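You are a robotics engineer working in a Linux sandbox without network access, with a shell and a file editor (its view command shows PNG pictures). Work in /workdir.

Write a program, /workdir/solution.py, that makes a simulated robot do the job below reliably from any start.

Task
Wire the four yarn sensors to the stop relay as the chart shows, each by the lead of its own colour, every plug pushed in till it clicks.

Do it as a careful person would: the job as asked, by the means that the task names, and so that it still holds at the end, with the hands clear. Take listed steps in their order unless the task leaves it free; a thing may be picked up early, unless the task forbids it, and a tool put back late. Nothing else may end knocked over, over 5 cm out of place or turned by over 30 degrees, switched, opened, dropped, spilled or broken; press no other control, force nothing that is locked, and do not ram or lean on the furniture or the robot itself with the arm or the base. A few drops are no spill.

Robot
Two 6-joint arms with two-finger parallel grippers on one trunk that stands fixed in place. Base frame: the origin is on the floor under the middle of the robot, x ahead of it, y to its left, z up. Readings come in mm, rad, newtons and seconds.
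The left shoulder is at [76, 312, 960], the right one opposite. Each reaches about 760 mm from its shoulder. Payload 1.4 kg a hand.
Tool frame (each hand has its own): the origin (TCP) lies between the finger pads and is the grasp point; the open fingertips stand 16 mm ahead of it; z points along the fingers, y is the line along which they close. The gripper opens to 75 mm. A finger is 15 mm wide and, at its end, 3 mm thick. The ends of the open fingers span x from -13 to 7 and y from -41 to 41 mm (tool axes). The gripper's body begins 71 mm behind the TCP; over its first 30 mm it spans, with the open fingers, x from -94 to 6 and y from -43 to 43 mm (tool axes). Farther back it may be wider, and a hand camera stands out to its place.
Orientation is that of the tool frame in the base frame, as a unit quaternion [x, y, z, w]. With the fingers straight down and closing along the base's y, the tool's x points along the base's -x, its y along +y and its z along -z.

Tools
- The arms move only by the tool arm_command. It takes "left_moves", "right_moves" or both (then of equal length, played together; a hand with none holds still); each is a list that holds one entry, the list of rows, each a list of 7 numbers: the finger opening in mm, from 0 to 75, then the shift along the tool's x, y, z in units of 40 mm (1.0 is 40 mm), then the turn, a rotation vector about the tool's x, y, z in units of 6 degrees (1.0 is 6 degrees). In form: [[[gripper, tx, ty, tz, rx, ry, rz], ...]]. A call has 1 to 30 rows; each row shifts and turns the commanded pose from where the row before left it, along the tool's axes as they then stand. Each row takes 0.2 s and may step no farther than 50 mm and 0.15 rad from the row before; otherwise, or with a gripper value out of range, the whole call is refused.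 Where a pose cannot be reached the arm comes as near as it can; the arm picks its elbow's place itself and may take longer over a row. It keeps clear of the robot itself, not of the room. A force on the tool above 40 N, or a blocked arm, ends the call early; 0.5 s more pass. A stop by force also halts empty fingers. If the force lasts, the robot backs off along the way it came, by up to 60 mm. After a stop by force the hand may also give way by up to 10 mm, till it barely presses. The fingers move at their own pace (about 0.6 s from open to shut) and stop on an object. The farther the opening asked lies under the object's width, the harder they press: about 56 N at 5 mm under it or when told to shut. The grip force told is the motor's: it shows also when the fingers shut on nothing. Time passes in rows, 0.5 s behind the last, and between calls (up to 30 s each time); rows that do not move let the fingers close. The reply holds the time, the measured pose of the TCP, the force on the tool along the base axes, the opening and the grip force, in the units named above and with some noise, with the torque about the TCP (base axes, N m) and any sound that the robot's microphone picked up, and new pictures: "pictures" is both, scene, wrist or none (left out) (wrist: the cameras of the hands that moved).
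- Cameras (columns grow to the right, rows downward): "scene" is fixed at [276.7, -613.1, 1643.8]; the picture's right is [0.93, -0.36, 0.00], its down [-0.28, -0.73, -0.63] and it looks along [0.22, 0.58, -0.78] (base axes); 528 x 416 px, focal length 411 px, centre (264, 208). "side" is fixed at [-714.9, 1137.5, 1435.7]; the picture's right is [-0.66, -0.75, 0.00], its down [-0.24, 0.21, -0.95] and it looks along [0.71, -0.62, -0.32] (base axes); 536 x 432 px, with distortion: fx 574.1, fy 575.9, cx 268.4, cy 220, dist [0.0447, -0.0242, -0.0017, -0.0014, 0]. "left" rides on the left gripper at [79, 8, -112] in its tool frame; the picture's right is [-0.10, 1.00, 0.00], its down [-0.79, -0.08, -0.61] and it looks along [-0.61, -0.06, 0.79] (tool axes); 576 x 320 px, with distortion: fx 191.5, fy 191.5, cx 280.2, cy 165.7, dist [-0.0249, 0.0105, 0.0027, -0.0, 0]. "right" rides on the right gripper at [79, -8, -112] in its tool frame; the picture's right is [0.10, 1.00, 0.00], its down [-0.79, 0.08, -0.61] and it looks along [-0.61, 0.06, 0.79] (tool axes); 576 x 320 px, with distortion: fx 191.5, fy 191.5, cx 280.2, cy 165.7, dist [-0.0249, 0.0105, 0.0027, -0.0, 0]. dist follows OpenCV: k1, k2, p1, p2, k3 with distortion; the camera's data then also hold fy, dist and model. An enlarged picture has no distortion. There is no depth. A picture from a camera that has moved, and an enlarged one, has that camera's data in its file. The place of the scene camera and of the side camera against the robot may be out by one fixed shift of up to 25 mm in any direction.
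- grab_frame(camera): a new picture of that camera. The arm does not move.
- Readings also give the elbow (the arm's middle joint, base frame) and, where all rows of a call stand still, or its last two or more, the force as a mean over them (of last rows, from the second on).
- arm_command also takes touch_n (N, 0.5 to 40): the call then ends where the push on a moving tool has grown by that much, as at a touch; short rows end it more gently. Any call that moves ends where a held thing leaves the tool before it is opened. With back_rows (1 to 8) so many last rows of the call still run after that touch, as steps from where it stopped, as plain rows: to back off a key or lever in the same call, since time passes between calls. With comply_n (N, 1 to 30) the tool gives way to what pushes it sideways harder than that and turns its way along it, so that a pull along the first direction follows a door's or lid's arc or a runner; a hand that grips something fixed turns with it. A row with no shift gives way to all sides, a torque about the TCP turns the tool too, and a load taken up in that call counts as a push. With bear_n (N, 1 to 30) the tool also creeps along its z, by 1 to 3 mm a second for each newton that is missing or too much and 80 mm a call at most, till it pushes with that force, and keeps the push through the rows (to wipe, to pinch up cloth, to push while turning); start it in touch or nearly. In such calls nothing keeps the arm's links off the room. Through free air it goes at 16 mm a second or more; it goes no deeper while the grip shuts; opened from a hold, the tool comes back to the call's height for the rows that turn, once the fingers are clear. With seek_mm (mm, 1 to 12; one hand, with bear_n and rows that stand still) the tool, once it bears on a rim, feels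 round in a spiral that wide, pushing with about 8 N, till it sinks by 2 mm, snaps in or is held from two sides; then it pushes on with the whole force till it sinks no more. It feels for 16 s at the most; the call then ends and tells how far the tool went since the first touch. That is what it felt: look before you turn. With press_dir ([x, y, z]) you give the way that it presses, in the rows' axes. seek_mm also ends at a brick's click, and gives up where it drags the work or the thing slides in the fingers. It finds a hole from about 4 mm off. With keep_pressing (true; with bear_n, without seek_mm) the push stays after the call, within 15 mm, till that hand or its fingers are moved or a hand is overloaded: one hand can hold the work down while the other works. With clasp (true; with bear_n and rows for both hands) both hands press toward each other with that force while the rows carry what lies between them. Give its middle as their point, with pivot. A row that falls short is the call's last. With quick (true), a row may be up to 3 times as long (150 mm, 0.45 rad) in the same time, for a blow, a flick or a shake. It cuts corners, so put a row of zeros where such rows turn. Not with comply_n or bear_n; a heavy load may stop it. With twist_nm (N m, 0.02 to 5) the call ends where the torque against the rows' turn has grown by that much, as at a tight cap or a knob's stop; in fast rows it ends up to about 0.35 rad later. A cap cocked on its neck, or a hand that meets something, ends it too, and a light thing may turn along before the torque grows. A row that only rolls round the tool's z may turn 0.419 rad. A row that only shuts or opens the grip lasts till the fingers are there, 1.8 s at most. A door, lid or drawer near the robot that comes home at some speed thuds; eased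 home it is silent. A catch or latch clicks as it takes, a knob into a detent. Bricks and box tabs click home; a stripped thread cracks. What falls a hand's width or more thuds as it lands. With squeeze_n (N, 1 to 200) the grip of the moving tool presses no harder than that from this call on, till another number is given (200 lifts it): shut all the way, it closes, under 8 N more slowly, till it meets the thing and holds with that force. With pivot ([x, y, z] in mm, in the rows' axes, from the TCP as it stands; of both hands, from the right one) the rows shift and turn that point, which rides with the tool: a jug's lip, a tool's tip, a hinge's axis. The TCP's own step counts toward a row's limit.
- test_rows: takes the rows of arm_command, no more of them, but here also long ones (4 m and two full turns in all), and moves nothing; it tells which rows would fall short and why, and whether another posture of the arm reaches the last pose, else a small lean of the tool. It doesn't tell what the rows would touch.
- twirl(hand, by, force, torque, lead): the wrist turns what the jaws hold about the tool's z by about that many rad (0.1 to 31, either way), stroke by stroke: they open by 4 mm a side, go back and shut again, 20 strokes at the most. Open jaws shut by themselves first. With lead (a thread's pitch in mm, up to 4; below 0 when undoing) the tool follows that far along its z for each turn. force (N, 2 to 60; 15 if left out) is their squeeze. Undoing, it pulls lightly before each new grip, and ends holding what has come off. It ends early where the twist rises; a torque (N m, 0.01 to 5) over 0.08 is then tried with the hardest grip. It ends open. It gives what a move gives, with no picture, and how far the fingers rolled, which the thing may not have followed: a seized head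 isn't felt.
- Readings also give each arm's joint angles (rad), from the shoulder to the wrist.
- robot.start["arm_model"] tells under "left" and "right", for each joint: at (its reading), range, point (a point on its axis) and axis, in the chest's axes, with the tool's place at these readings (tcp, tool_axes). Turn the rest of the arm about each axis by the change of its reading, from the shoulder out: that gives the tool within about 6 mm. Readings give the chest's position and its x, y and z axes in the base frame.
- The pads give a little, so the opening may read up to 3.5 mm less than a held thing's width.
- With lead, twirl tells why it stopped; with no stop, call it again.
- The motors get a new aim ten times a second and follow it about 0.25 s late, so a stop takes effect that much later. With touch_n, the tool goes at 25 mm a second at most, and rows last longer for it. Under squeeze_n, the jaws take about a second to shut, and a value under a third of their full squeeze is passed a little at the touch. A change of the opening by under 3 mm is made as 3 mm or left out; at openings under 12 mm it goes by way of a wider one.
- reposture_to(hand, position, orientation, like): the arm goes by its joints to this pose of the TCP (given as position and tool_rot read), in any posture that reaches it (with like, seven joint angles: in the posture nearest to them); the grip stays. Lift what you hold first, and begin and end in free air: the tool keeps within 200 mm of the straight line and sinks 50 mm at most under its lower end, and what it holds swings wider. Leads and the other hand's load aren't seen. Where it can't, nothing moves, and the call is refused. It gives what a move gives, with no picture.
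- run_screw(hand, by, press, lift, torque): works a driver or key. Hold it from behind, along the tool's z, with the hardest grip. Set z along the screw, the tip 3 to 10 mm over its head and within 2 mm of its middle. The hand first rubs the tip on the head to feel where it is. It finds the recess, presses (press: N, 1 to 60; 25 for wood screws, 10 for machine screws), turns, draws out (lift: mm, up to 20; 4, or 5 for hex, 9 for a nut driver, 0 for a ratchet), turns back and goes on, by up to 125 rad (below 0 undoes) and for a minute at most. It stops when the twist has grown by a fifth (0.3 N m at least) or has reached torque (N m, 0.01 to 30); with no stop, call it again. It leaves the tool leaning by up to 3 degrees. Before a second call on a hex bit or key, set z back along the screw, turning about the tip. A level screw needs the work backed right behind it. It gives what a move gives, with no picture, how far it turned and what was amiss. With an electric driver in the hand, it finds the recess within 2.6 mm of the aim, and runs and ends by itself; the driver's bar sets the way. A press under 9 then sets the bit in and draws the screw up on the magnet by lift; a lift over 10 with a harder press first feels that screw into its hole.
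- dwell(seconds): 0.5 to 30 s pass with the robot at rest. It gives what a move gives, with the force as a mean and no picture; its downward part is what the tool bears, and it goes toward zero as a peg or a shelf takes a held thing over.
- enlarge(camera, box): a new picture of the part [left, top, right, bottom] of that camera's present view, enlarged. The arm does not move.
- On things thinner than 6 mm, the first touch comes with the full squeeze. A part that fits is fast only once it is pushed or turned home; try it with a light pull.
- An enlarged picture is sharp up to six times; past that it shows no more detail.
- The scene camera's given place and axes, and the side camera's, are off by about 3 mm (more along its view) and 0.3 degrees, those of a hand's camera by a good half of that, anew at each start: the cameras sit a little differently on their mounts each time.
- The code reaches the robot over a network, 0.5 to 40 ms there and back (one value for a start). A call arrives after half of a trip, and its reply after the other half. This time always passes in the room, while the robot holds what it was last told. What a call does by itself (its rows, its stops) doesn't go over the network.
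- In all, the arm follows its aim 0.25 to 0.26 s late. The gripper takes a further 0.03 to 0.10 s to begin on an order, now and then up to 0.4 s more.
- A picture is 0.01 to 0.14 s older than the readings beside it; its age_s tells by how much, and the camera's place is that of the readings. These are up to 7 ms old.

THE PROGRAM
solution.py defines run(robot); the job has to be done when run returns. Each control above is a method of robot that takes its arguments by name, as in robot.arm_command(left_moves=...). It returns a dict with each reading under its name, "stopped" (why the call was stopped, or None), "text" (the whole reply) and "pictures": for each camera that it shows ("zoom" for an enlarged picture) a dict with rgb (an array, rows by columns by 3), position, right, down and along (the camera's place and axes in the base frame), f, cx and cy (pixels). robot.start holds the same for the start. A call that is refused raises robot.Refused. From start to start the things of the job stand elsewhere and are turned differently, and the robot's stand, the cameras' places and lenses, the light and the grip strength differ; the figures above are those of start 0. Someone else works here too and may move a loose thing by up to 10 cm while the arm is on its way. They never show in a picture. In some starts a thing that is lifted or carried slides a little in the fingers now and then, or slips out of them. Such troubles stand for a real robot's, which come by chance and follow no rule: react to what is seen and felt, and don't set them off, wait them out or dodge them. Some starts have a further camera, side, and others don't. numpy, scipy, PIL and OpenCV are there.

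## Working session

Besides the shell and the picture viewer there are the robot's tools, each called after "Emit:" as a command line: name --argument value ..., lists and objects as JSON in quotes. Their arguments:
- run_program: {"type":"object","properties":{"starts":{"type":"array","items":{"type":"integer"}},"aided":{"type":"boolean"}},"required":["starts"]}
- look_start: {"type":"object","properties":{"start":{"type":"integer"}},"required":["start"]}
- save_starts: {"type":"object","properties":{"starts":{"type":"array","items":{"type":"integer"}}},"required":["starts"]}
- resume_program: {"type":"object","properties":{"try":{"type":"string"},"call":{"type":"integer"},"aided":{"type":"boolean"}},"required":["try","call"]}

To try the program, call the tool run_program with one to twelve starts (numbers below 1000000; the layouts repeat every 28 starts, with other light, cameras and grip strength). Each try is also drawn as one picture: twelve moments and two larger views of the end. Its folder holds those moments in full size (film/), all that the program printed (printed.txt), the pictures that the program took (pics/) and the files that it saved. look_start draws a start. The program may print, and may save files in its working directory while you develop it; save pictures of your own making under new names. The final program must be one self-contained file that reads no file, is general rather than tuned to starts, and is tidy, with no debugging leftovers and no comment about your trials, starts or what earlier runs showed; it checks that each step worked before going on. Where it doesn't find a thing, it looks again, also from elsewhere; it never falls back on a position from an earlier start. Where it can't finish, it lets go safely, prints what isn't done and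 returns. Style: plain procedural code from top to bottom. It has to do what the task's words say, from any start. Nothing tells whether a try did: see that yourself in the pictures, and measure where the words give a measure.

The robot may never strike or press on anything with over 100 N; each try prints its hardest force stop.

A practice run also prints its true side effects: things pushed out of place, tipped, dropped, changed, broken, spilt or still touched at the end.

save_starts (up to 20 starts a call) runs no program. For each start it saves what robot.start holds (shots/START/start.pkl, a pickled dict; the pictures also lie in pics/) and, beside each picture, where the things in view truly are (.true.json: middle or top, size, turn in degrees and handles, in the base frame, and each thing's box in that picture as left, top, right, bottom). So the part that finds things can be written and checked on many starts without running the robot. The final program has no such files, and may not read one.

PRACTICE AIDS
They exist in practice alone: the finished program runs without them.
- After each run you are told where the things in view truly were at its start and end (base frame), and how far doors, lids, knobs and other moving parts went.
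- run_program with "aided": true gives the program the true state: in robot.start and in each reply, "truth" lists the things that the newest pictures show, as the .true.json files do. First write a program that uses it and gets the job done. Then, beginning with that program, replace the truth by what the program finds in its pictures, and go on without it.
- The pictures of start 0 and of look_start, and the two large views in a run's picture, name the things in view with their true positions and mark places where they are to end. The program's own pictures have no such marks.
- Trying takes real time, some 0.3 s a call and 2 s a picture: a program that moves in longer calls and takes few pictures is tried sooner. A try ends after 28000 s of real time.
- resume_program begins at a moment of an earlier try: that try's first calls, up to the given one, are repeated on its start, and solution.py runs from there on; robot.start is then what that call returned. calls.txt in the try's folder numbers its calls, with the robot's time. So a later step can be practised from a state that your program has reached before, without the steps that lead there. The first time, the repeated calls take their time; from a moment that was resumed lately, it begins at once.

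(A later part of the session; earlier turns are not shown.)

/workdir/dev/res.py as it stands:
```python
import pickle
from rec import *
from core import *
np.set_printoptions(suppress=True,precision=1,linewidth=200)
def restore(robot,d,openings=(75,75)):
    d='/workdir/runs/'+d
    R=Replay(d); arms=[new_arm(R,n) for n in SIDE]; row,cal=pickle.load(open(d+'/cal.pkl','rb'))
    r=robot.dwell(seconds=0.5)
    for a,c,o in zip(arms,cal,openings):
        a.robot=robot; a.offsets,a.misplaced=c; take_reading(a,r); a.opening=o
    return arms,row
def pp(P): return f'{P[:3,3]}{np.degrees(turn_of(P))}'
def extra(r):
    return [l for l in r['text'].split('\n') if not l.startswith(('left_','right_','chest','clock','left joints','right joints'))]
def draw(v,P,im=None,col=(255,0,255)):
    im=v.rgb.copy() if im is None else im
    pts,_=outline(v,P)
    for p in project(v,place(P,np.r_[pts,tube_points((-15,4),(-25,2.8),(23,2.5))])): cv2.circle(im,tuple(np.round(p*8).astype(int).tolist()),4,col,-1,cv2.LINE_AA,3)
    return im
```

```bash
cd /workdir && wc -l dev/parts/*.py && cat dev/parts/10_head.py dev/parts/20_geom.py dev/parts/30_move.py
```

```text
   59 dev/parts/10_head.py
   76 dev/parts/20_geom.py
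   77 dev/parts/30_move.py
   79 dev/parts/40_see.py
  142 dev/parts/50_row.py
   44 dev/parts/55_chart.py
  135 dev/parts/60_plug.py
   73 dev/parts/70_clear.py
   65 dev/parts/75_survey.py
  158 dev/parts/80_pick.py
   96 dev/parts/85_insert.py
  112 dev/parts/90_run.py
 1116 total
"""Wire the four yarn sensors to the stop relay as the chart shows.

Lengths are in mm.  A pose is a 4 x 4 matrix in the base frame.
"""
import itertools
from types import SimpleNamespace

import cv2
import numpy as np
from scipy import ndimage
from scipy.optimize import least_squares, linear_sum_assignment
from scipy.spatial import ConvexHull
from scipy.spatial.transform import Rotation

COLOURS = ("red", "yellow", "green", "blue")
SIDE = {"left": 1, "right": -1}
TABLE_Z = 740.0

# The row of sensors and relay: origin amid the sockets, x into them, y to the left, z up.
SOCKET_HEIGHT = 40.0
SENSOR_Y = {"red": 228.0, "yellow": 154.0, "green": -154.0, "blue": -228.0}
CHANNEL_Y = {1: 67.5, 2: 22.5, 3: -22.5, 4: -67.5}
# Dark marks on its front: the eight holes, then the middles of the relay's four numerals.
MARKS = np.array([[0.0, y, 0.0] for y in (*CHANNEL_Y.values(), *SENSOR_Y.values())]
                 + [[0.95, 67.55, 24.15], [0.95, 22.65, 24.75], [0.95, -23.1, 25.15], [0.95, -68.3, 24.95]])
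MARK_AREA = np.array([35.0] * 8 + [125.0, 147.0, 147.0, 152.0])

# A plug: origin amid its square body, x toward the pin, z up.
BODY_HALF = np.array([15.0, 6.5, 6.5])
BODY_ROUNDING = 2.9
PIN_TIP = 25.0
BOOT_END = -25.0

# The chart's face: origin amid its lower edge, y to the left, z up the sheet.
CHART_LEAN = np.radians(27)
CHART_CORNERS = [(x, y, z) for x, z in ((0, 0), (0, 297), (172, 88)) for y in (-210, 210)]
CHART_LINES_Z = (201.0, 153.3, 105.7, 58.0)
CHART_NUMERAL_Y = -139.0
NUMERALS = {1: "..###.. #####.. ...##.. ...##.. ...##.. ...##.. ...##.. #######",
            2: ".#####. ##...## .....## ....##. ..###.. .##.... ##..... #######",
            3: ".#####. ##...## .....## ..####. ....### .....## ##...## .#####.",
            4: "...###. ..####. ..#.##. .#..##. #...##. ####### ....##. ....##."}

# The hand, in the tool's frame, and how stiffly the joints hold their aim (N mm a rad).
FINGERTIP = np.array([7.0, 0.0, 16.0])
GRIP_OPENING = 24.0
STIFFNESS = np.array([80, 80, 80, 80, 9.5, 9.5, 9.5]) * 1000

# From where the left hand looks at the row: x, y, z, yaw and tilt in the row's frame.  The right mirrors it.
ROW_LOOKS = ((-70, 130, 130, -20, 25), (-10, 40, 150, 10, 30), (-100, -30, 50, 0, 38), (-130, 200, 50, 0, 30),
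             (-40, 60, 130, 25, 50), (-60, 270, 100, -25, 32))
# From where it looks for plugs, each with two corners of the area that it searches.
STATIONS = (((-50, 380, 300, 0, 22), (10, 170), (330, 590)),
            ((-120, 360, 230, 0, 6), (-200, 130), (60, 590)),
            ((-120, 100, 230, 0, 6), (-200, -120), (0, 300)),
            ((40, 250, 260, 0, 24), (40, 60), (330, 450)),
            ((-40, 470, 260, -20, 25), (0, 100), (400, 590)))
# Where it lays a plug to take it anew.
READY_SPOTS = [(x, y) for x in (20, 70, 120) for y in (340, 380, 420, 460)] + [(-85, y) for y in (0, 60, 120, 190, 280)]


# ---------------------------------------------------------------- geometry

def pose_of(position=(0, 0, 0), turn=(0, 0, 0)):
    """The pose with this position and rotation vector."""
    pose = np.eye(4)
    pose[:3, :3] = cv2.Rodrigues(np.array(turn, float))[0]
    pose[:3, 3] = position
    return pose


def level_pose(position, yaw):
    return pose_of(position, (0, 0, yaw))


def hand_pose(position, yaw, tilt):
    """A tool pose with the fingers down, then tilted forward by `tilt` degrees toward `yaw`."""
    return level_pose(position, yaw) @ pose_of(turn=(0, np.radians(180 - tilt), 0))


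def place(pose, points):
    return np.asarray(points, float) @ pose[:3, :3].T + pose[:3, 3]


def local(pose, points):
    return (np.asarray(points, float) - pose[:3, 3]) @ pose[:3, :3]


def turn_of(pose):
    return Rotation.from_matrix(pose[:3, :3]).as_rotvec()


def yaw_of(pose):
    return np.arctan2(-pose[0, 1], pose[1, 1])


def between(start, end, share):
    """The pose this share of the straight way from start to end."""
    step = np.linalg.inv(start) @ end
    return start @ pose_of(share * step[:3, 3], share * turn_of(step))


def forward(arm, angles):
    """The tool's pose at these joint angles, with the joints' axes and points."""
    model, link = arm.model, arm.chest
    axes, points = [], []
    for axis, point, turn in zip(model["axis"], model["point"], angles - model["at"]):
        axes.append(link[:3, :3] @ axis)
        points.append(place(link, point))
        joint = pose_of(turn=np.multiply(axis, turn))
        joint[:3, 3] = point - joint[:3, :3] @ point
        link = link @ joint
    tool = pose_of(model["tcp"], turn_of(np.transpose(model["tool_axes"])))
    return link @ tool, np.array(axes), np.array(points)


def inverse(arm, pose):
    """The joint readings at which the tool truly has this pose, or None if it is out of easy reach."""
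    angles, pose = np.array(arm.model["at"]), pose_of(-arm.misplaced) @ pose
    low, high = np.transpose(arm.model["range"])
    spare = np.array([0.05, 0.05, 0.0, 0.25, 0.05, 0.05, 0.08])
    for _ in range(25):
        now, axes, points = forward(arm, angles + arm.offsets)
        miss = np.r_[pose[:3, 3] - now[:3, 3], 200 * turn_of(pose @ np.linalg.inv(now))]
        if np.linalg.norm(miss) < 0.3:
            return angles
        slope = np.r_[np.cross(axes, now[:3, 3] - points).T, 200 * axes.T]
        step = np.linalg.solve(slope.T @ slope + 25 * np.eye(7), slope.T @ miss)
        angles = np.clip(angles + step / max(1, abs(step).max() / 0.5), low + spare, high - spare)
    return None


def hidden_error(arm, angles):
    """The motion that takes the tool from where the motors read it to where it truly is."""
    return pose_of(arm.misplaced) @ forward(arm, angles + arm.offsets)[0] @ np.linalg.inv(forward(arm, angles)[0])


# ---------------------------------------------------------------- moving

def new_arm(robot, name):
    start = robot.start
    arm = SimpleNamespace(
        robot=robot, name=name, side=SIDE[name], model=start["arm_model"][name],
        chest=pose_of(start["chest position"], turn_of(np.transpose(start["chest axes"]))),
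        offsets=np.zeros(7), misplaced=np.zeros(3), opening=75.0)
    take_reading(arm, start)
    arm.home = hand_pose((250, arm.side * 470, 990), 0, 0)
    arm.lens = start["pictures"][name]
    arm.camera = np.linalg.inv(arm.read) @ given_pose(arm.lens)
    return arm


def take_reading(arm, reply):
    arm.read = pose_of(reply[arm.name + "_position"],
                       Rotation.from_quat(reply[arm.name + "_tool_rot"]).as_rotvec())
    arm.angles = np.array(reply[arm.name + "_joint angles"])
    arm.width = reply[arm.name + "_grip_width"]
    arm.force = np.array(reply[arm.name + "_wrist_force"])


def tool_pose(arm):
    return hidden_error(arm, arm.angles) @ arm.read


def shift(arm, step, pace=30.0, rest=0, **options):
    """Move the tool by `step`, a pose in its own axes, at `pace` mm a row; gives the reply."""
    count = np.ceil(max(np.linalg.norm(step[:3, 3]) / pace, np.linalg.norm(turn_of(step)) / 0.13, 1))
    poses = [between(np.eye(4), step, s) for s in np.linspace(0, 1, min(int(count), 30 - rest) + 1)]
    rows = []
    for before, after in zip(poses, poses[1:]):
        row = np.linalg.inv(before) @ after
        rows.append(np.r_[arm.opening, row[:3, 3] / 40, np.degrees(turn_of(row)) / 6].tolist())
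    rows += [[float(arm.opening)] + [0.0] * 6] * rest
    reply = arm.robot.arm_command(**{arm.name + "_moves": [rows]}, **options)
    take_reading(arm, reply)
    return reply


def move(arm, pose, **options):
    """Move the tool straight to a true pose; gives the reply."""
    angles = inverse(arm, pose)
    aim = np.linalg.inv(hidden_error(arm, arm.angles if angles is None else angles)) @ pose
    return shift(arm, np.linalg.inv(arm.read) @ aim, **options)


def settle(arm, pose, within=2.0, tries=2):
    """Work against the joints' friction till the tool is this near the pose; False if it meets something."""
    for _ in range(tries):
        if np.linalg.norm(tool_pose(arm)[:3, 3] - pose[:3, 3]) > within and move(arm, pose, pace=8)["stopped"]:
            return False
        if np.linalg.norm(tool_pose(arm)[:3, 3] - pose[:3, 3]) > 15:
            return False
    return True


def change_push(arm, angles, hold, before, after):
    """Go from pushing with `before` newtons along the held plug to `after`; gives the reply.

    The joints give way like springs, so each is aimed past `angles` by as much as it will give.
    """
    tool, axes, points = forward(arm, angles)
    plug = tool @ np.linalg.inv(hold)
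    give = np.cross(axes, plug[:3, 3] - points) @ plug[:3, 0] / STIFFNESS
    start, end = (forward(arm, angles + give * force)[0] for force in (before, after))
    return shift(arm, np.linalg.inv(start) @ end, pace=9, rest=1)


def set_fingers(arm, opening, wait=True):
    """Open or shut the fingers, now or during the next move."""
    arm.opening = opening
    if wait:
        shift(arm, np.eye(4), rest=2)
```

```bash
cd /workdir && cat dev/parts/80_pick.py
```

```text
# ---------------------------------------------------------------- taking and laying down

def grips(tilts, skews=(0,), leans=(0,), ends=(1,)):
    """Ways to take a lying thing, the plainest first; angles are in degrees.

    `hold` is the tool's pose in the frame of a plug that the fingertips hold by the middle of its body.
    `approach` is its pose before they shut: it may be skewed or lean, as shutting turns the plug square.
    """
    ways = []
    for (rank, tilt), skew, lean, end in itertools.product(enumerate(tilts), skews, leans, ends):
        opening = GRIP_OPENING + 0.4 * abs(skew)
        hold = level_pose((0, 0, 0), np.arccos(end)) @ hand_pose((-7, 0, -5.5), 0, tilt) @ pose_of(-FINGERTIP)
        twist = level_pose((0, 0, opening / 2 * np.radians(abs(lean))), np.radians(skew)) \
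            @ pose_of(turn=(np.radians(lean), 0, 0))
        cost = 0.05 * rank + (skew / 45) ** 2 + abs(lean) / 25 + 0.5 * (1 - end)
        ways.append(SimpleNamespace(hold=hold, approach=twist @ hold, opening=opening, cost=cost))
    return sorted(ways, key=lambda grip: grip.cost)


def can_take(arm, bench, pose, opening=GRIP_OPENING):
    return clearance(bench, [pose_of((0, 0, up)) @ pose for up in (0, 20, 45, 80)], opening) > 4 \
        and all(inverse(arm, pose_of((0, 0, up)) @ pose) is not None for up in (0, 30))


def first_grip(arm, bench, spot, ways):
    return next((grip for grip in ways if can_take(arm, bench, spot @ grip.approach, grip.opening)), None)


def seat_roll(arm, bench, socket_y, hold):
    """How far to roll a held plug about its pin so that the arm can push it home; None if it cannot."""
    for roll in -arm.side * np.radians([0, 10, 20, 30]):
        pose = bench.row @ pose_of((-BODY_HALF[0], socket_y, 0), (roll, 0, 0)) @ hold
        angles = inverse(arm, pose)
        if angles is not None and angles[3] > 1.0 and clearance(bench, [pose], 20) > 1:
            return roll
    return None


def plan_for(arm, bench, plug):
    """The best next step for a loose plug: its cost, what to do, where to take hold and how; or None."""
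    socket_y, tries = open_sockets(bench, plug.colour)[0], setbacks(bench, plug)
    skews, leans = (0, 12, -12, 22, -22, 32, -32), (0, 14, -14)
    tilts = [tilt for tilt in (36, 42, 29) if seat_roll(arm, bench, socket_y, grips([tilt])[0].hold) is not None]
    steps, cost = [], 10 * clutter(bench, plug.colour, plug.pose) + tries
    for extra, action, ways in ((0, plug_in, grips(tilts, skews, leans)),
                                (1.2, lay_ready, grips((20, 10, 0, 36), skews, leans, (1, -1)))):
        grip = first_grip(arm, bench, plug.pose, ways)
        if grip:
            steps.append((cost + extra + grip.cost, action, plug.pose, grip))
            break
    for count, spot in list(enumerate(cord_of(bench, plug)))[4 + 2 * (tries % 3)::3]:
        cost = 1.7 + 0.6 * tries + count / 40 + 10 * clutter(bench, plug.colour, spot)
        if all(cost < step[0] for step in steps):
            grip = first_grip(arm, bench, spot, grips((25, 35, 44, 10, 0), (0, 30, -30), ends=(1, -1)))
            if grip:
                grip.cord = 5 * (count + 1) - BOOT_END
                steps.append((cost + grip.cost, drag_ready, spot, grip))
    return min(steps, key=lambda step: step[0], default=None)


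def close_look(arm, spot, half):
    return look_at(arm, place(spot, corners((-half - 15, -half, -10), (half + 15, half, 10))))[0]


def plug_in_hand(arm, colour, hold):
    """The tool's pose in the frame of the plug that it holds, or None if it does not hold it squarely."""
    if not 9 < arm.width < 14:
        return None
    tool = tool_pose(arm)
    view = close_look(arm, tool @ np.linalg.inv(hold), 20)
    tool, fits = tool_pose(arm), []
    for slide, pitch in itertools.product((0, -7, 7), np.radians([0, -18, 18])):
        guess = tool @ np.linalg.inv(hold) @ pose_of((slide, 0, 0), (0, pitch, 0))
        fits.append(fit_plug(view, colour, guess, np.array([4, 3, 3, 1.5, 10, 1.5]), tool))
        if fits[-1][1] > 0.85:
            break
    plug, agreement = max(fits, key=lambda fit: fit[1])
    return np.linalg.inv(plug) @ tool if agreement > 0.5 else None


def take_plug(arm, bench, colour, pose, grip):
    """Come down on a plug, looking at it on the way, and lift it; gives how it is held, or None."""
    set_fingers(arm, grip.opening, wait=False)
    if not travel(arm, bench, within_reach(arm, pose_of((0, 0, 55)) @ pose @ grip.approach)):
        return None
    view = close_look(arm, pose, 45)
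    plan = plan_view([view], pose[:2, 3] - 70, pose[:2, 3] + 70)
    near = [(np.linalg.norm(local(pose, found[:3, 3])), found) for _, found in lying_plugs(plan, colour, True)
            if found[:3, 0] @ pose[:3, 0] > 0.9]
    distance, pose = min(near, key=lambda entry: entry[0], default=(np.inf, None))
    if distance > 25:
        return None
    for up in (18, 0):
        fitted, agreement = fit_plug(view, colour, pose, np.array([10, 10, 3, 3, 3, 8]))
        pose = level_pose(fitted[:3, 3], yaw_of(fitted))
        if agreement < 0.5 or not settle(arm, pose_of((0, 0, up)) @ pose @ grip.approach):
            return None
        view = close_look(arm, pose, 20) if up else None
    set_fingers(arm, 0.0)
    if 9 < arm.width < 17:
        move(arm, pose_of((0, 0, 25)) @ tool_pose(arm), pace=10, rest=1)
        hold = plug_in_hand(arm, colour, grip.hold)
        if hold is not None:
            return hold
        move(arm, pose_of((0, 0, 3)) @ pose @ grip.approach, pace=10)
    set_fingers(arm, grip.opening)
    return None


def let_go(arm):
    """Open the fingers, after bringing whatever is still between them down to the bench."""
    height = place(tool_pose(arm), FINGERTIP)[2] - TABLE_Z
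    if arm.opening == 0 and arm.width > 6 and height > 12:
        move(arm, pose_of((0, 0, 6 - height)) @ tool_pose(arm), pace=8, touch_n=15)
    set_fingers(arm, GRIP_OPENING)


def set_down_ready(arm, bench, colour, hold, cord=0.0):
    """Lay a plug where a hand can take it well; the hand holds it, or its cord so many mm behind it."""
    held = np.linalg.inv(bench.row) @ tool_pose(arm) @ np.linalg.inv(hold) @ pose_of((cord, 0, 0))

    def drawback(spot):
        way = np.linalg.norm(spot[:2, 3] - held[:2, 3])
        return abs(way - 60) / 120 + 10 * clutter(bench, None, bench.row @ spot) + (spot[0, 3] < 0)

    spots = [pose_of((x, arm.side * y, 9 - SOCKET_HEIGHT)) for x, y in READY_SPOTS if x - cord > -180]
    for share, spot in itertools.product((0, 0.25, 0.45, 0.65, 1), sorted(spots, key=drawback)):
        pose = bench.row @ spot @ level_pose((-cord, 0, 0), share * yaw_of(held)) @ hold
        if can_take(arm, bench, pose):
            travel(arm, bench, pose, 45 if cord else 60, pace=18)
            break
    let_go(arm)


def lay_ready(arm, bench, colour, pose, grip):
    """Take a plug that lies awkwardly and lay it down better."""
    hold = take_plug(arm, bench, colour, pose, grip)
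    if hold is not None:
        set_down_ready(arm, bench, colour, hold)


def drag_ready(arm, bench, colour, spot, grip):
    """Pinch the cord of a plug that cannot be taken where it lies, and draw the plug to a better place."""
    set_fingers(arm, grip.opening, wait=False)
    if not travel(arm, bench, within_reach(arm, pose_of((0, 0, 48)) @ spot @ grip.approach)):
        return
    view = close_look(arm, spot, 30)
    y, x = np.meshgrid(np.arange(-20, 20.1, 0.5), np.arange(-8, 9.0))
    tinted = colourfulness(sample(view.rgb, project(view, place(spot, np.dstack([x, y, 0 * x])))), colour) > 0.33
    across = ndimage.gaussian_filter1d(tinted.mean(0), 3) * (1 - abs(y[0]) / 60)
    spot = spot @ pose_of((0, y[0, across.argmax()], 0))
    if across.max() < 0.3 or not settle(arm, pose_of((0, 0, 16)) @ spot @ grip.approach):
        return
    move(arm, pose_of((0, 0, -3)) @ spot @ grip.approach, pace=6)
    set_fingers(arm, 0.0)
    set_down_ready(arm, bench, colour, grip.hold, grip.cord)
```

```bash
cd /workdir && cat dev/parts/85_insert.py dev/parts/90_run.py && cat dev/trace.py
```

```text
# ---------------------------------------------------------------- plugging in

def sight_hole(view, row, socket_y, plug, slack):
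    """A list with the sighting of a socket's hole, if the top of its rim shows above the held plug."""
    scale, radius = 6, np.sqrt(MARK_AREA[0] / np.pi)
    y, z = np.meshgrid(*[np.arange(-(slack + 5) * scale, (slack + 5) * scale + 1) / scale] * 2)
    pixels = project(view, place(row, np.dstack([0 * y, y + socket_y, z])))
    hidden = silhouette(project(view, place(plug, body_points())), view.rgb.shape[:2]).astype(np.float32)
    shown = ~widen(sample(hidden, pixels) > 0.5, 4)
    grey = cv2.GaussianBlur(sample(view.rgb.astype(np.float32), pixels).min(2), (0, 0), 1.0)
    rise_z, rise_y = np.gradient(np.clip(grey / max(np.percentile(grey, 97), 60), 0.2, 0.8)) * shown
    ring_y, ring_z = np.meshgrid(*[np.arange(-5 * scale, 5 * scale + 1) / scale] * 2)
    ring = np.exp(-((np.hypot(ring_y, ring_z) - radius) / 0.35) ** 2)
    score = 0
    for way in np.radians(np.arange(-75, 76, 15)):
        edges = np.hypot(rise_y, rise_z) * np.exp(-((np.arctan2(rise_y, rise_z) - way) / 0.35) ** 2)
        arc = ring * np.exp(-((np.arctan2(ring_y, ring_z) - way) / 0.2) ** 2)
        score = score + cv2.matchTemplate(np.float32(edges), np.float32(arc / arc.sum()), cv2.TM_CCORR)
    _, best, _, (column, line) = cv2.minMaxLoc(score)
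    middle = pixels[line + 5 * scale, column + 5 * scale]
    return [(view, np.array([[0.0, socket_y, 0.0]]), middle[None])] if best > 0.3 else []


def row_near(arm, row, socket_y, hold, slack):
    """The row's pose as the hand's camera sees it near a socket, and whether anything showed there."""
    middle = np.clip(socket_y, -130, 130)
    view = look_at(arm, place(row, corners((0, middle - 115, -10), (0, middle + 115, 35))))[0]
    sightings = sight_marks([view], row, 25)
    rough = fit_row(sightings, row, slack) if sightings else row
    sightings += sight_hole(view, rough, socket_y, tool_pose(arm) @ np.linalg.inv(hold), 4 if sightings else 9)
    return (fit_row(sightings, row, slack), True) if sightings else (row, False)


def bring_to_socket(arm, bench, socket_y, aim, hold):
    """Lead the pin into the mouth of its hole by eye; tells whether it got there.

    The way rises a little, so that the hole stays in view and no joint turns back through its friction.
    """
    row, grip = bench.row, aim @ pose_of((-PIN_TIP, 0, 0)) @ hold
    for gaps in ((34, 22, 13, 7, 2.5, -1.5), (20, 13, 7, 2.5, -1.5), (20, 13, 7, 2.5, -1.5)):
        for gap in gaps:
            pose = row @ pose_of((-gap, socket_y + 0.05 * arm.side * gap, -0.3 * gap)) @ grip
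            if move(arm, pose, pace=max(gap / 3, 4))["stopped"] or arm.width < 9:
                return False
            row, seen = row_near(arm, row, socket_y, hold, 25 if gap > 20 else 6)
        miss = local(row, (tool_pose(arm) @ np.linalg.inv(grip))[:3, 3]) - (0, socket_y, 0)
        if seen and np.linalg.norm(miss[1:]) < 1.4:
            return True
    return False


def push_home(arm, hold):
    """Push straight and ever harder till the plug clicks, then ease off; tells whether it clicked."""
    angles, force, clicked = arm.angles, 0, False
    for harder in (4, 8, 11, 14, 17, 20, 22, 24, 26):
        reply = change_push(arm, angles, hold, force, harder)
        force, clicked = harder, "snap" in reply.get("heard", "")
        if reply["stopped"]:
            return clicked
        if clicked:
            shift(arm, np.linalg.inv(hold) @ pose_of((4, 0, 0)) @ hold)
            break
    change_push(arm, angles, hold, force, 1 if clicked else 0)
    return clicked


def plug_in(arm, bench, colour, pose, grip):
    """Take a plug, carry it to the next open socket of its colour and push it in till it clicks."""
    socket_y = open_sockets(bench, colour)[0]
    hold = take_plug(arm, bench, colour, pose, grip)
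    if hold is None:
        return
    # Before a sensor the plug would not show against its own colour, so it is looked at between two of them.
    viewing_y = socket_y if socket_y in CHANNEL_Y.values() else np.sign(socket_y) * 191
    roll = seat_roll(arm, bench, socket_y, hold)
    for up in (0, 1.2, -1.2):
        if roll is None or not travel(arm, bench, bench.row @ pose_of((-85, viewing_y, 15), (roll, 0, 0)) @ hold,
                                      75, pace=18):
            break
        seen = plug_in_hand(arm, colour, hold)
        if seen is None:
            break
        hold, roll = seen, seat_roll(arm, bench, socket_y, seen)
        if roll is None:
            break
        if bring_to_socket(arm, bench, socket_y, pose_of((0, 0, up), (roll, 0, 0)), hold) and push_home(arm, hold):
            set_fingers(arm, 22.0)
            move(arm, tool_pose(arm) @ pose_of((0, 0, -45)), pace=12)
            bench.seated.add(socket_y)
            return
        shift(arm, np.linalg.inv(hold) @ pose_of((-30, 0, 0)) @ hold, pace=10)
    if arm.width > 6:
        set_down_ready(arm, bench, colour, hold)
    let_go(arm)


# ---------------------------------------------------------------- the job

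def overviews(robot, arms):
    """Views of the whole bench: from the fixed cameras, then from each hand."""
    for name, picture in robot.start["pictures"].items():
        if name not in SIDE:
            picture = robot.enlarge(camera=name, box=[0, 0, *picture["rgb"].shape[1::-1]])["pictures"]["zoom"]
            yield view_of(picture, given_pose(picture))
    for arm in arms:
        move(arm, hand_pose((400, arm.side * 120, 1020), 0, 15), rest=2)
        view = enlarged(arm, [0, 0, *arm.lens["rgb"].shape[1::-1]])
        move(arm, arm.home)
        yield view


def find_row(robot, arms):
    """The true pose of the row of sensors and relay, or None."""
    for view in overviews(robot, arms):
        row, score = rough_row(view)
        row = calibrate(arms, row) if score > 0.3 else None
        if row is not None:
            return row
    return None


def find_chart(arms, row):
    """The chart's pose and the wiring that it shows, or None for both."""
    nearer_first = sorted(arms, key=lambda arm: -arm.side * row[1, 3])
    for (aside, up, tilt), arm in itertools.product(((0, 280, 48), (120, 300, 45), (40, 220, 60)), nearer_first):
        move(arm, row @ hand_pose((-50, arm.side * aside, up), 0, tilt), rest=2)
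        view = look_at(arm, place(row, corners((170, -300, -40), (330, 300, 225))))[0]
        move(arm, arm.home)
        chart = chart_pose(view, row)
        wiring = read_chart(view, chart)
        if wiring:
            return chart, wiring
    return None, None


def easiest_step(arm, bench, plugs):
    """The plug to deal with next and the plan for it, or None."""
    steps = []
    for plug in plugs:
        plan = plan_for(arm, bench, plug) if setbacks(bench, plug) < 6 else None
        if plan:
            # A lead that is begun is finished first; else the inner lead goes first, and its inner plug.
            lead = [other for other in plugs if other.colour == plug.colour]
            outward = np.mean([abs(local(bench.row, other.pose[:3, 3])[1]) for other in lead + [plug]])
            steps.append((plan[0] + outward / 100 + 2 * len(open_sockets(bench, plug.colour)), plug, plan))
    return min(steps, key=lambda step: step[0])[1:] if steps else None


def next_step(arm, bench, colours):
    """Look from station after station for loose plugs of these colours and deal with one; False if none can be."""
    bench.plans, seen = [], []
    for station in STATIONS:
        seen += survey(arm, bench, station, colours)
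        plugs = likeliest(bench, seen)
        if len(bench.plans) < 2 and len(plugs) < sum(len(open_sockets(bench, colour)) for colour in colours):
            continue
        step = easiest_step(arm, bench, plugs)
        if step:
            plug, (_, action, spot, grip) = step
            bench.tried.append((plug.colour, plug.pose[:3, 3]))
            action(arm, bench, plug.colour, spot, grip)
            return True
    return False


def empty_sockets(arm, bench):
    """The sockets in this arm's half of the row whose holes show, as they do where no plug is in."""
    travel(arm, bench, bench.row @ hand_pose((-80, arm.side * 130, 110), 0, 35), opening=75.0)
    sockets = [y for y in MARKS[:8, 1] if y * arm.side > 0]
    views = look_at(arm, place(bench.row, corners((0, 0, -25), (0, arm.side * 255, 25))), 2.4)
    spots = np.concatenate([dark_spots(view, bench.row) for view in views])
    holes = spots[(spots[:, 3] > 0.93) & (abs(np.log(spots[:, 2] / MARK_AREA[0])) < 0.4), :2]
    return {y for y in sockets if any(np.linalg.norm(holes - (y, 0), axis=1) < 10)}


def run(robot):
    arms = [new_arm(robot, name) for name in SIDE]
    for arm in arms:
        move(arm, arm.home, pace=40)
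    row = find_row(robot, arms)
    if row is None:
        print("Not done: the sensors and the relay were not found, so nothing is wired.")
        return
    chart, wiring = find_chart(arms, row)
    if wiring is None:
        print("Not done: the chart could not be read, so nothing is wired.")
        return
    bench = SimpleNamespace(row=row, chart=chart, wiring=wiring, seated=set(), tried=[], plans=[])

    # Each arm first wires the sensors on its own side; in later rounds it also helps with the others.
    for helping in (False, True, True):
        for arm in arms:
            for _ in range(16):
                colours = [colour for colour in COLOURS
                           if open_sockets(bench, colour) and (helping or SENSOR_Y[colour] * arm.side > 0)]
                if not colours or not next_step(arm, bench, colours):
                    break
            park(arm, bench)
        for arm in arms:
            bench.seated -= empty_sockets(arm, bench)
            park(arm, bench)
        unwired = [colour for colour in COLOURS if open_sockets(bench, colour)]
        if not unwired:
            print("Wired, all plugs clicked:", ", ".join(f"{colour} to {wiring[colour]}" for colour in COLOURS))
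            return
    print("Not done:", ", ".join(f"the {colour} sensor to channel {wiring[colour]}" for colour in unwired))
"""dev wrapper: runs core with logging"""
import core,time,traceback,pickle
from res import *
inv=np.linalg.inv
def run(robot):
    robot=Rec(robot); f=open('trace.txt','w'); t00=time.time(); stats=[]
    def log(*a): print(robot.n,*a,file=f,flush=True)
    def pl(P): return f'({P[0,3]:.0f},{P[1,3]:.0f},{P[2,3]:.0f}|{np.degrees(yaw_of(P)):.0f})'
    def tilt(h): return round(np.degrees(np.arctan2(h[0,2],-h[2,2])))
    def wrap(name,after=None,before=None):
        fn=getattr(core,name)
        def w(*a,**k):
            if before: before(*a,**k)
            r=fn(*a,**k)
            if after: after(r,*a,**k)
            return r
        w.__name__=name; setattr(core,name,w)
    S={}
    wrap('find_row',lambda r,robot,arms:(log('row',r is not None and pl(r),[(np.degrees(a.offsets),a.misplaced) for a in arms]),pickle.dump((r,[(a.offsets,a.misplaced) for a in arms]),open('cal.pkl','wb'))))
    wrap('find_chart',lambda r,*a:log('chart',r[1] and pl(r[0]),r[1]))
    def sv(r,arm,bench,st,col):
        log(' survey',arm.name,core.STATIONS.index(st),[f'{p.colour[0]}{pl(p.pose)}{p.score:.2f}' for p in r])
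    wrap('survey',sv)
    def pv(r,views,*a):
        if r.rgb.shape[1]>200: cv2.imwrite(f'plan{robot.n:04d}.jpg',r.rgb[...,::-1].astype(np.uint8))
    wrap('plan_view',pv)
    wrap('plan_for',lambda r,arm,b,p:log('  plan',p.colour,pl(p.pose),r and (round(r[0],2),r[1].__name__)))
    def act(n):
        def b(arm,bench,c,P,g):
            log(n.upper(),arm.name[0],c,pl(P),'tilt',tilt(g.hold),'lean,skew',np.degrees(turn_of(g.approach@inv(g.hold)))[::2].round(),getattr(g,'cord',''),core.open_sockets(bench,c)[0])
            stats.append(' '+c[0]+{'plug_in':'','lay_ready':'L','drag_ready':'D'}.get(n,'?'))
        wrap(n,None,b)
    for n in ('plug_in','lay_ready','drag_ready'): act(n)
    def fp(r,v,c,g,sp,tool=None):
        log('   fit',pl(r[0]),pp(inv(g)@r[0]),round(r[1],2)); cv2.imwrite(f'fit{robot.n:04d}.jpg',draw(v,r[0])[...,::-1])
    wrap('fit_plug',fp)
    wrap('plug_in_hand',lambda r,arm,c,h:log('  hand',arm.width,r is not None and (place(r,FINGERTIP),tilt(r))))
    wrap('take_plug',lambda r,arm,*a:r is None and (log('  take FAILED',arm.width),stats.append('t')))
    def ba(r,arm,bench,sy,aim,hold):
        log('  approach',round(np.degrees(turn_of(aim)[0])),aim[2,3],' '.join(S['line']),'ok' if r else 'MISS')
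        stats.append('m'*((len(S['line'])-2)//5+(not r)))
    wrap('bring_to_socket',ba,lambda *a:S.update(line=[]))
    wrap('sight_marks',lambda r,*a:S.update(marks=sum(len(s[1]) for s in r)))
    wrap('sight_hole',lambda r,*a:S.update(hole='h'*len(r)))
    wrap('row_near',lambda r,arm,row,sy,hold,sl:S['line'].append('%d%s(%.1f,%.1f,%.1f)'%(S['marks'],S['hole'],*(local(r[0],place(tool_pose(arm)@inv(hold),(25,0,0)))-(0,sy,0)))))
    def cp(r,arm,an,h,b,a): S['push'].append(f'{a}:{arm.force.round()}'); S['F']=max(S['F'],a)
    wrap('change_push',cp)
    wrap('push_home',lambda r,*a:(log('  push',*S['push'],r),stats.append(f"{'+' if r else '-'}{S['F']}")),lambda *a:S.update(push=[],F=0))
    def sh(r,arm,*a,**k):
        e=[x for x in extra(r) if 'stops so far' not in x]
        if e: log('    !',e,pl(tool_pose(arm)),arm.force,arm.width)
        if r['stopped']: stats.append('!')
    wrap('shift',sh)
    wrap('set_down_ready',lambda r,arm,*a:log('  set down',pl(tool_pose(arm))))
    wrap('empty_sockets',lambda r,*a:log('empty',r))
    try: core.run(robot)
    except Exception: log(traceback.format_exc()); raise
    finally: print(''.join(stats),f'{time.time()-t00:.0f}s')
```

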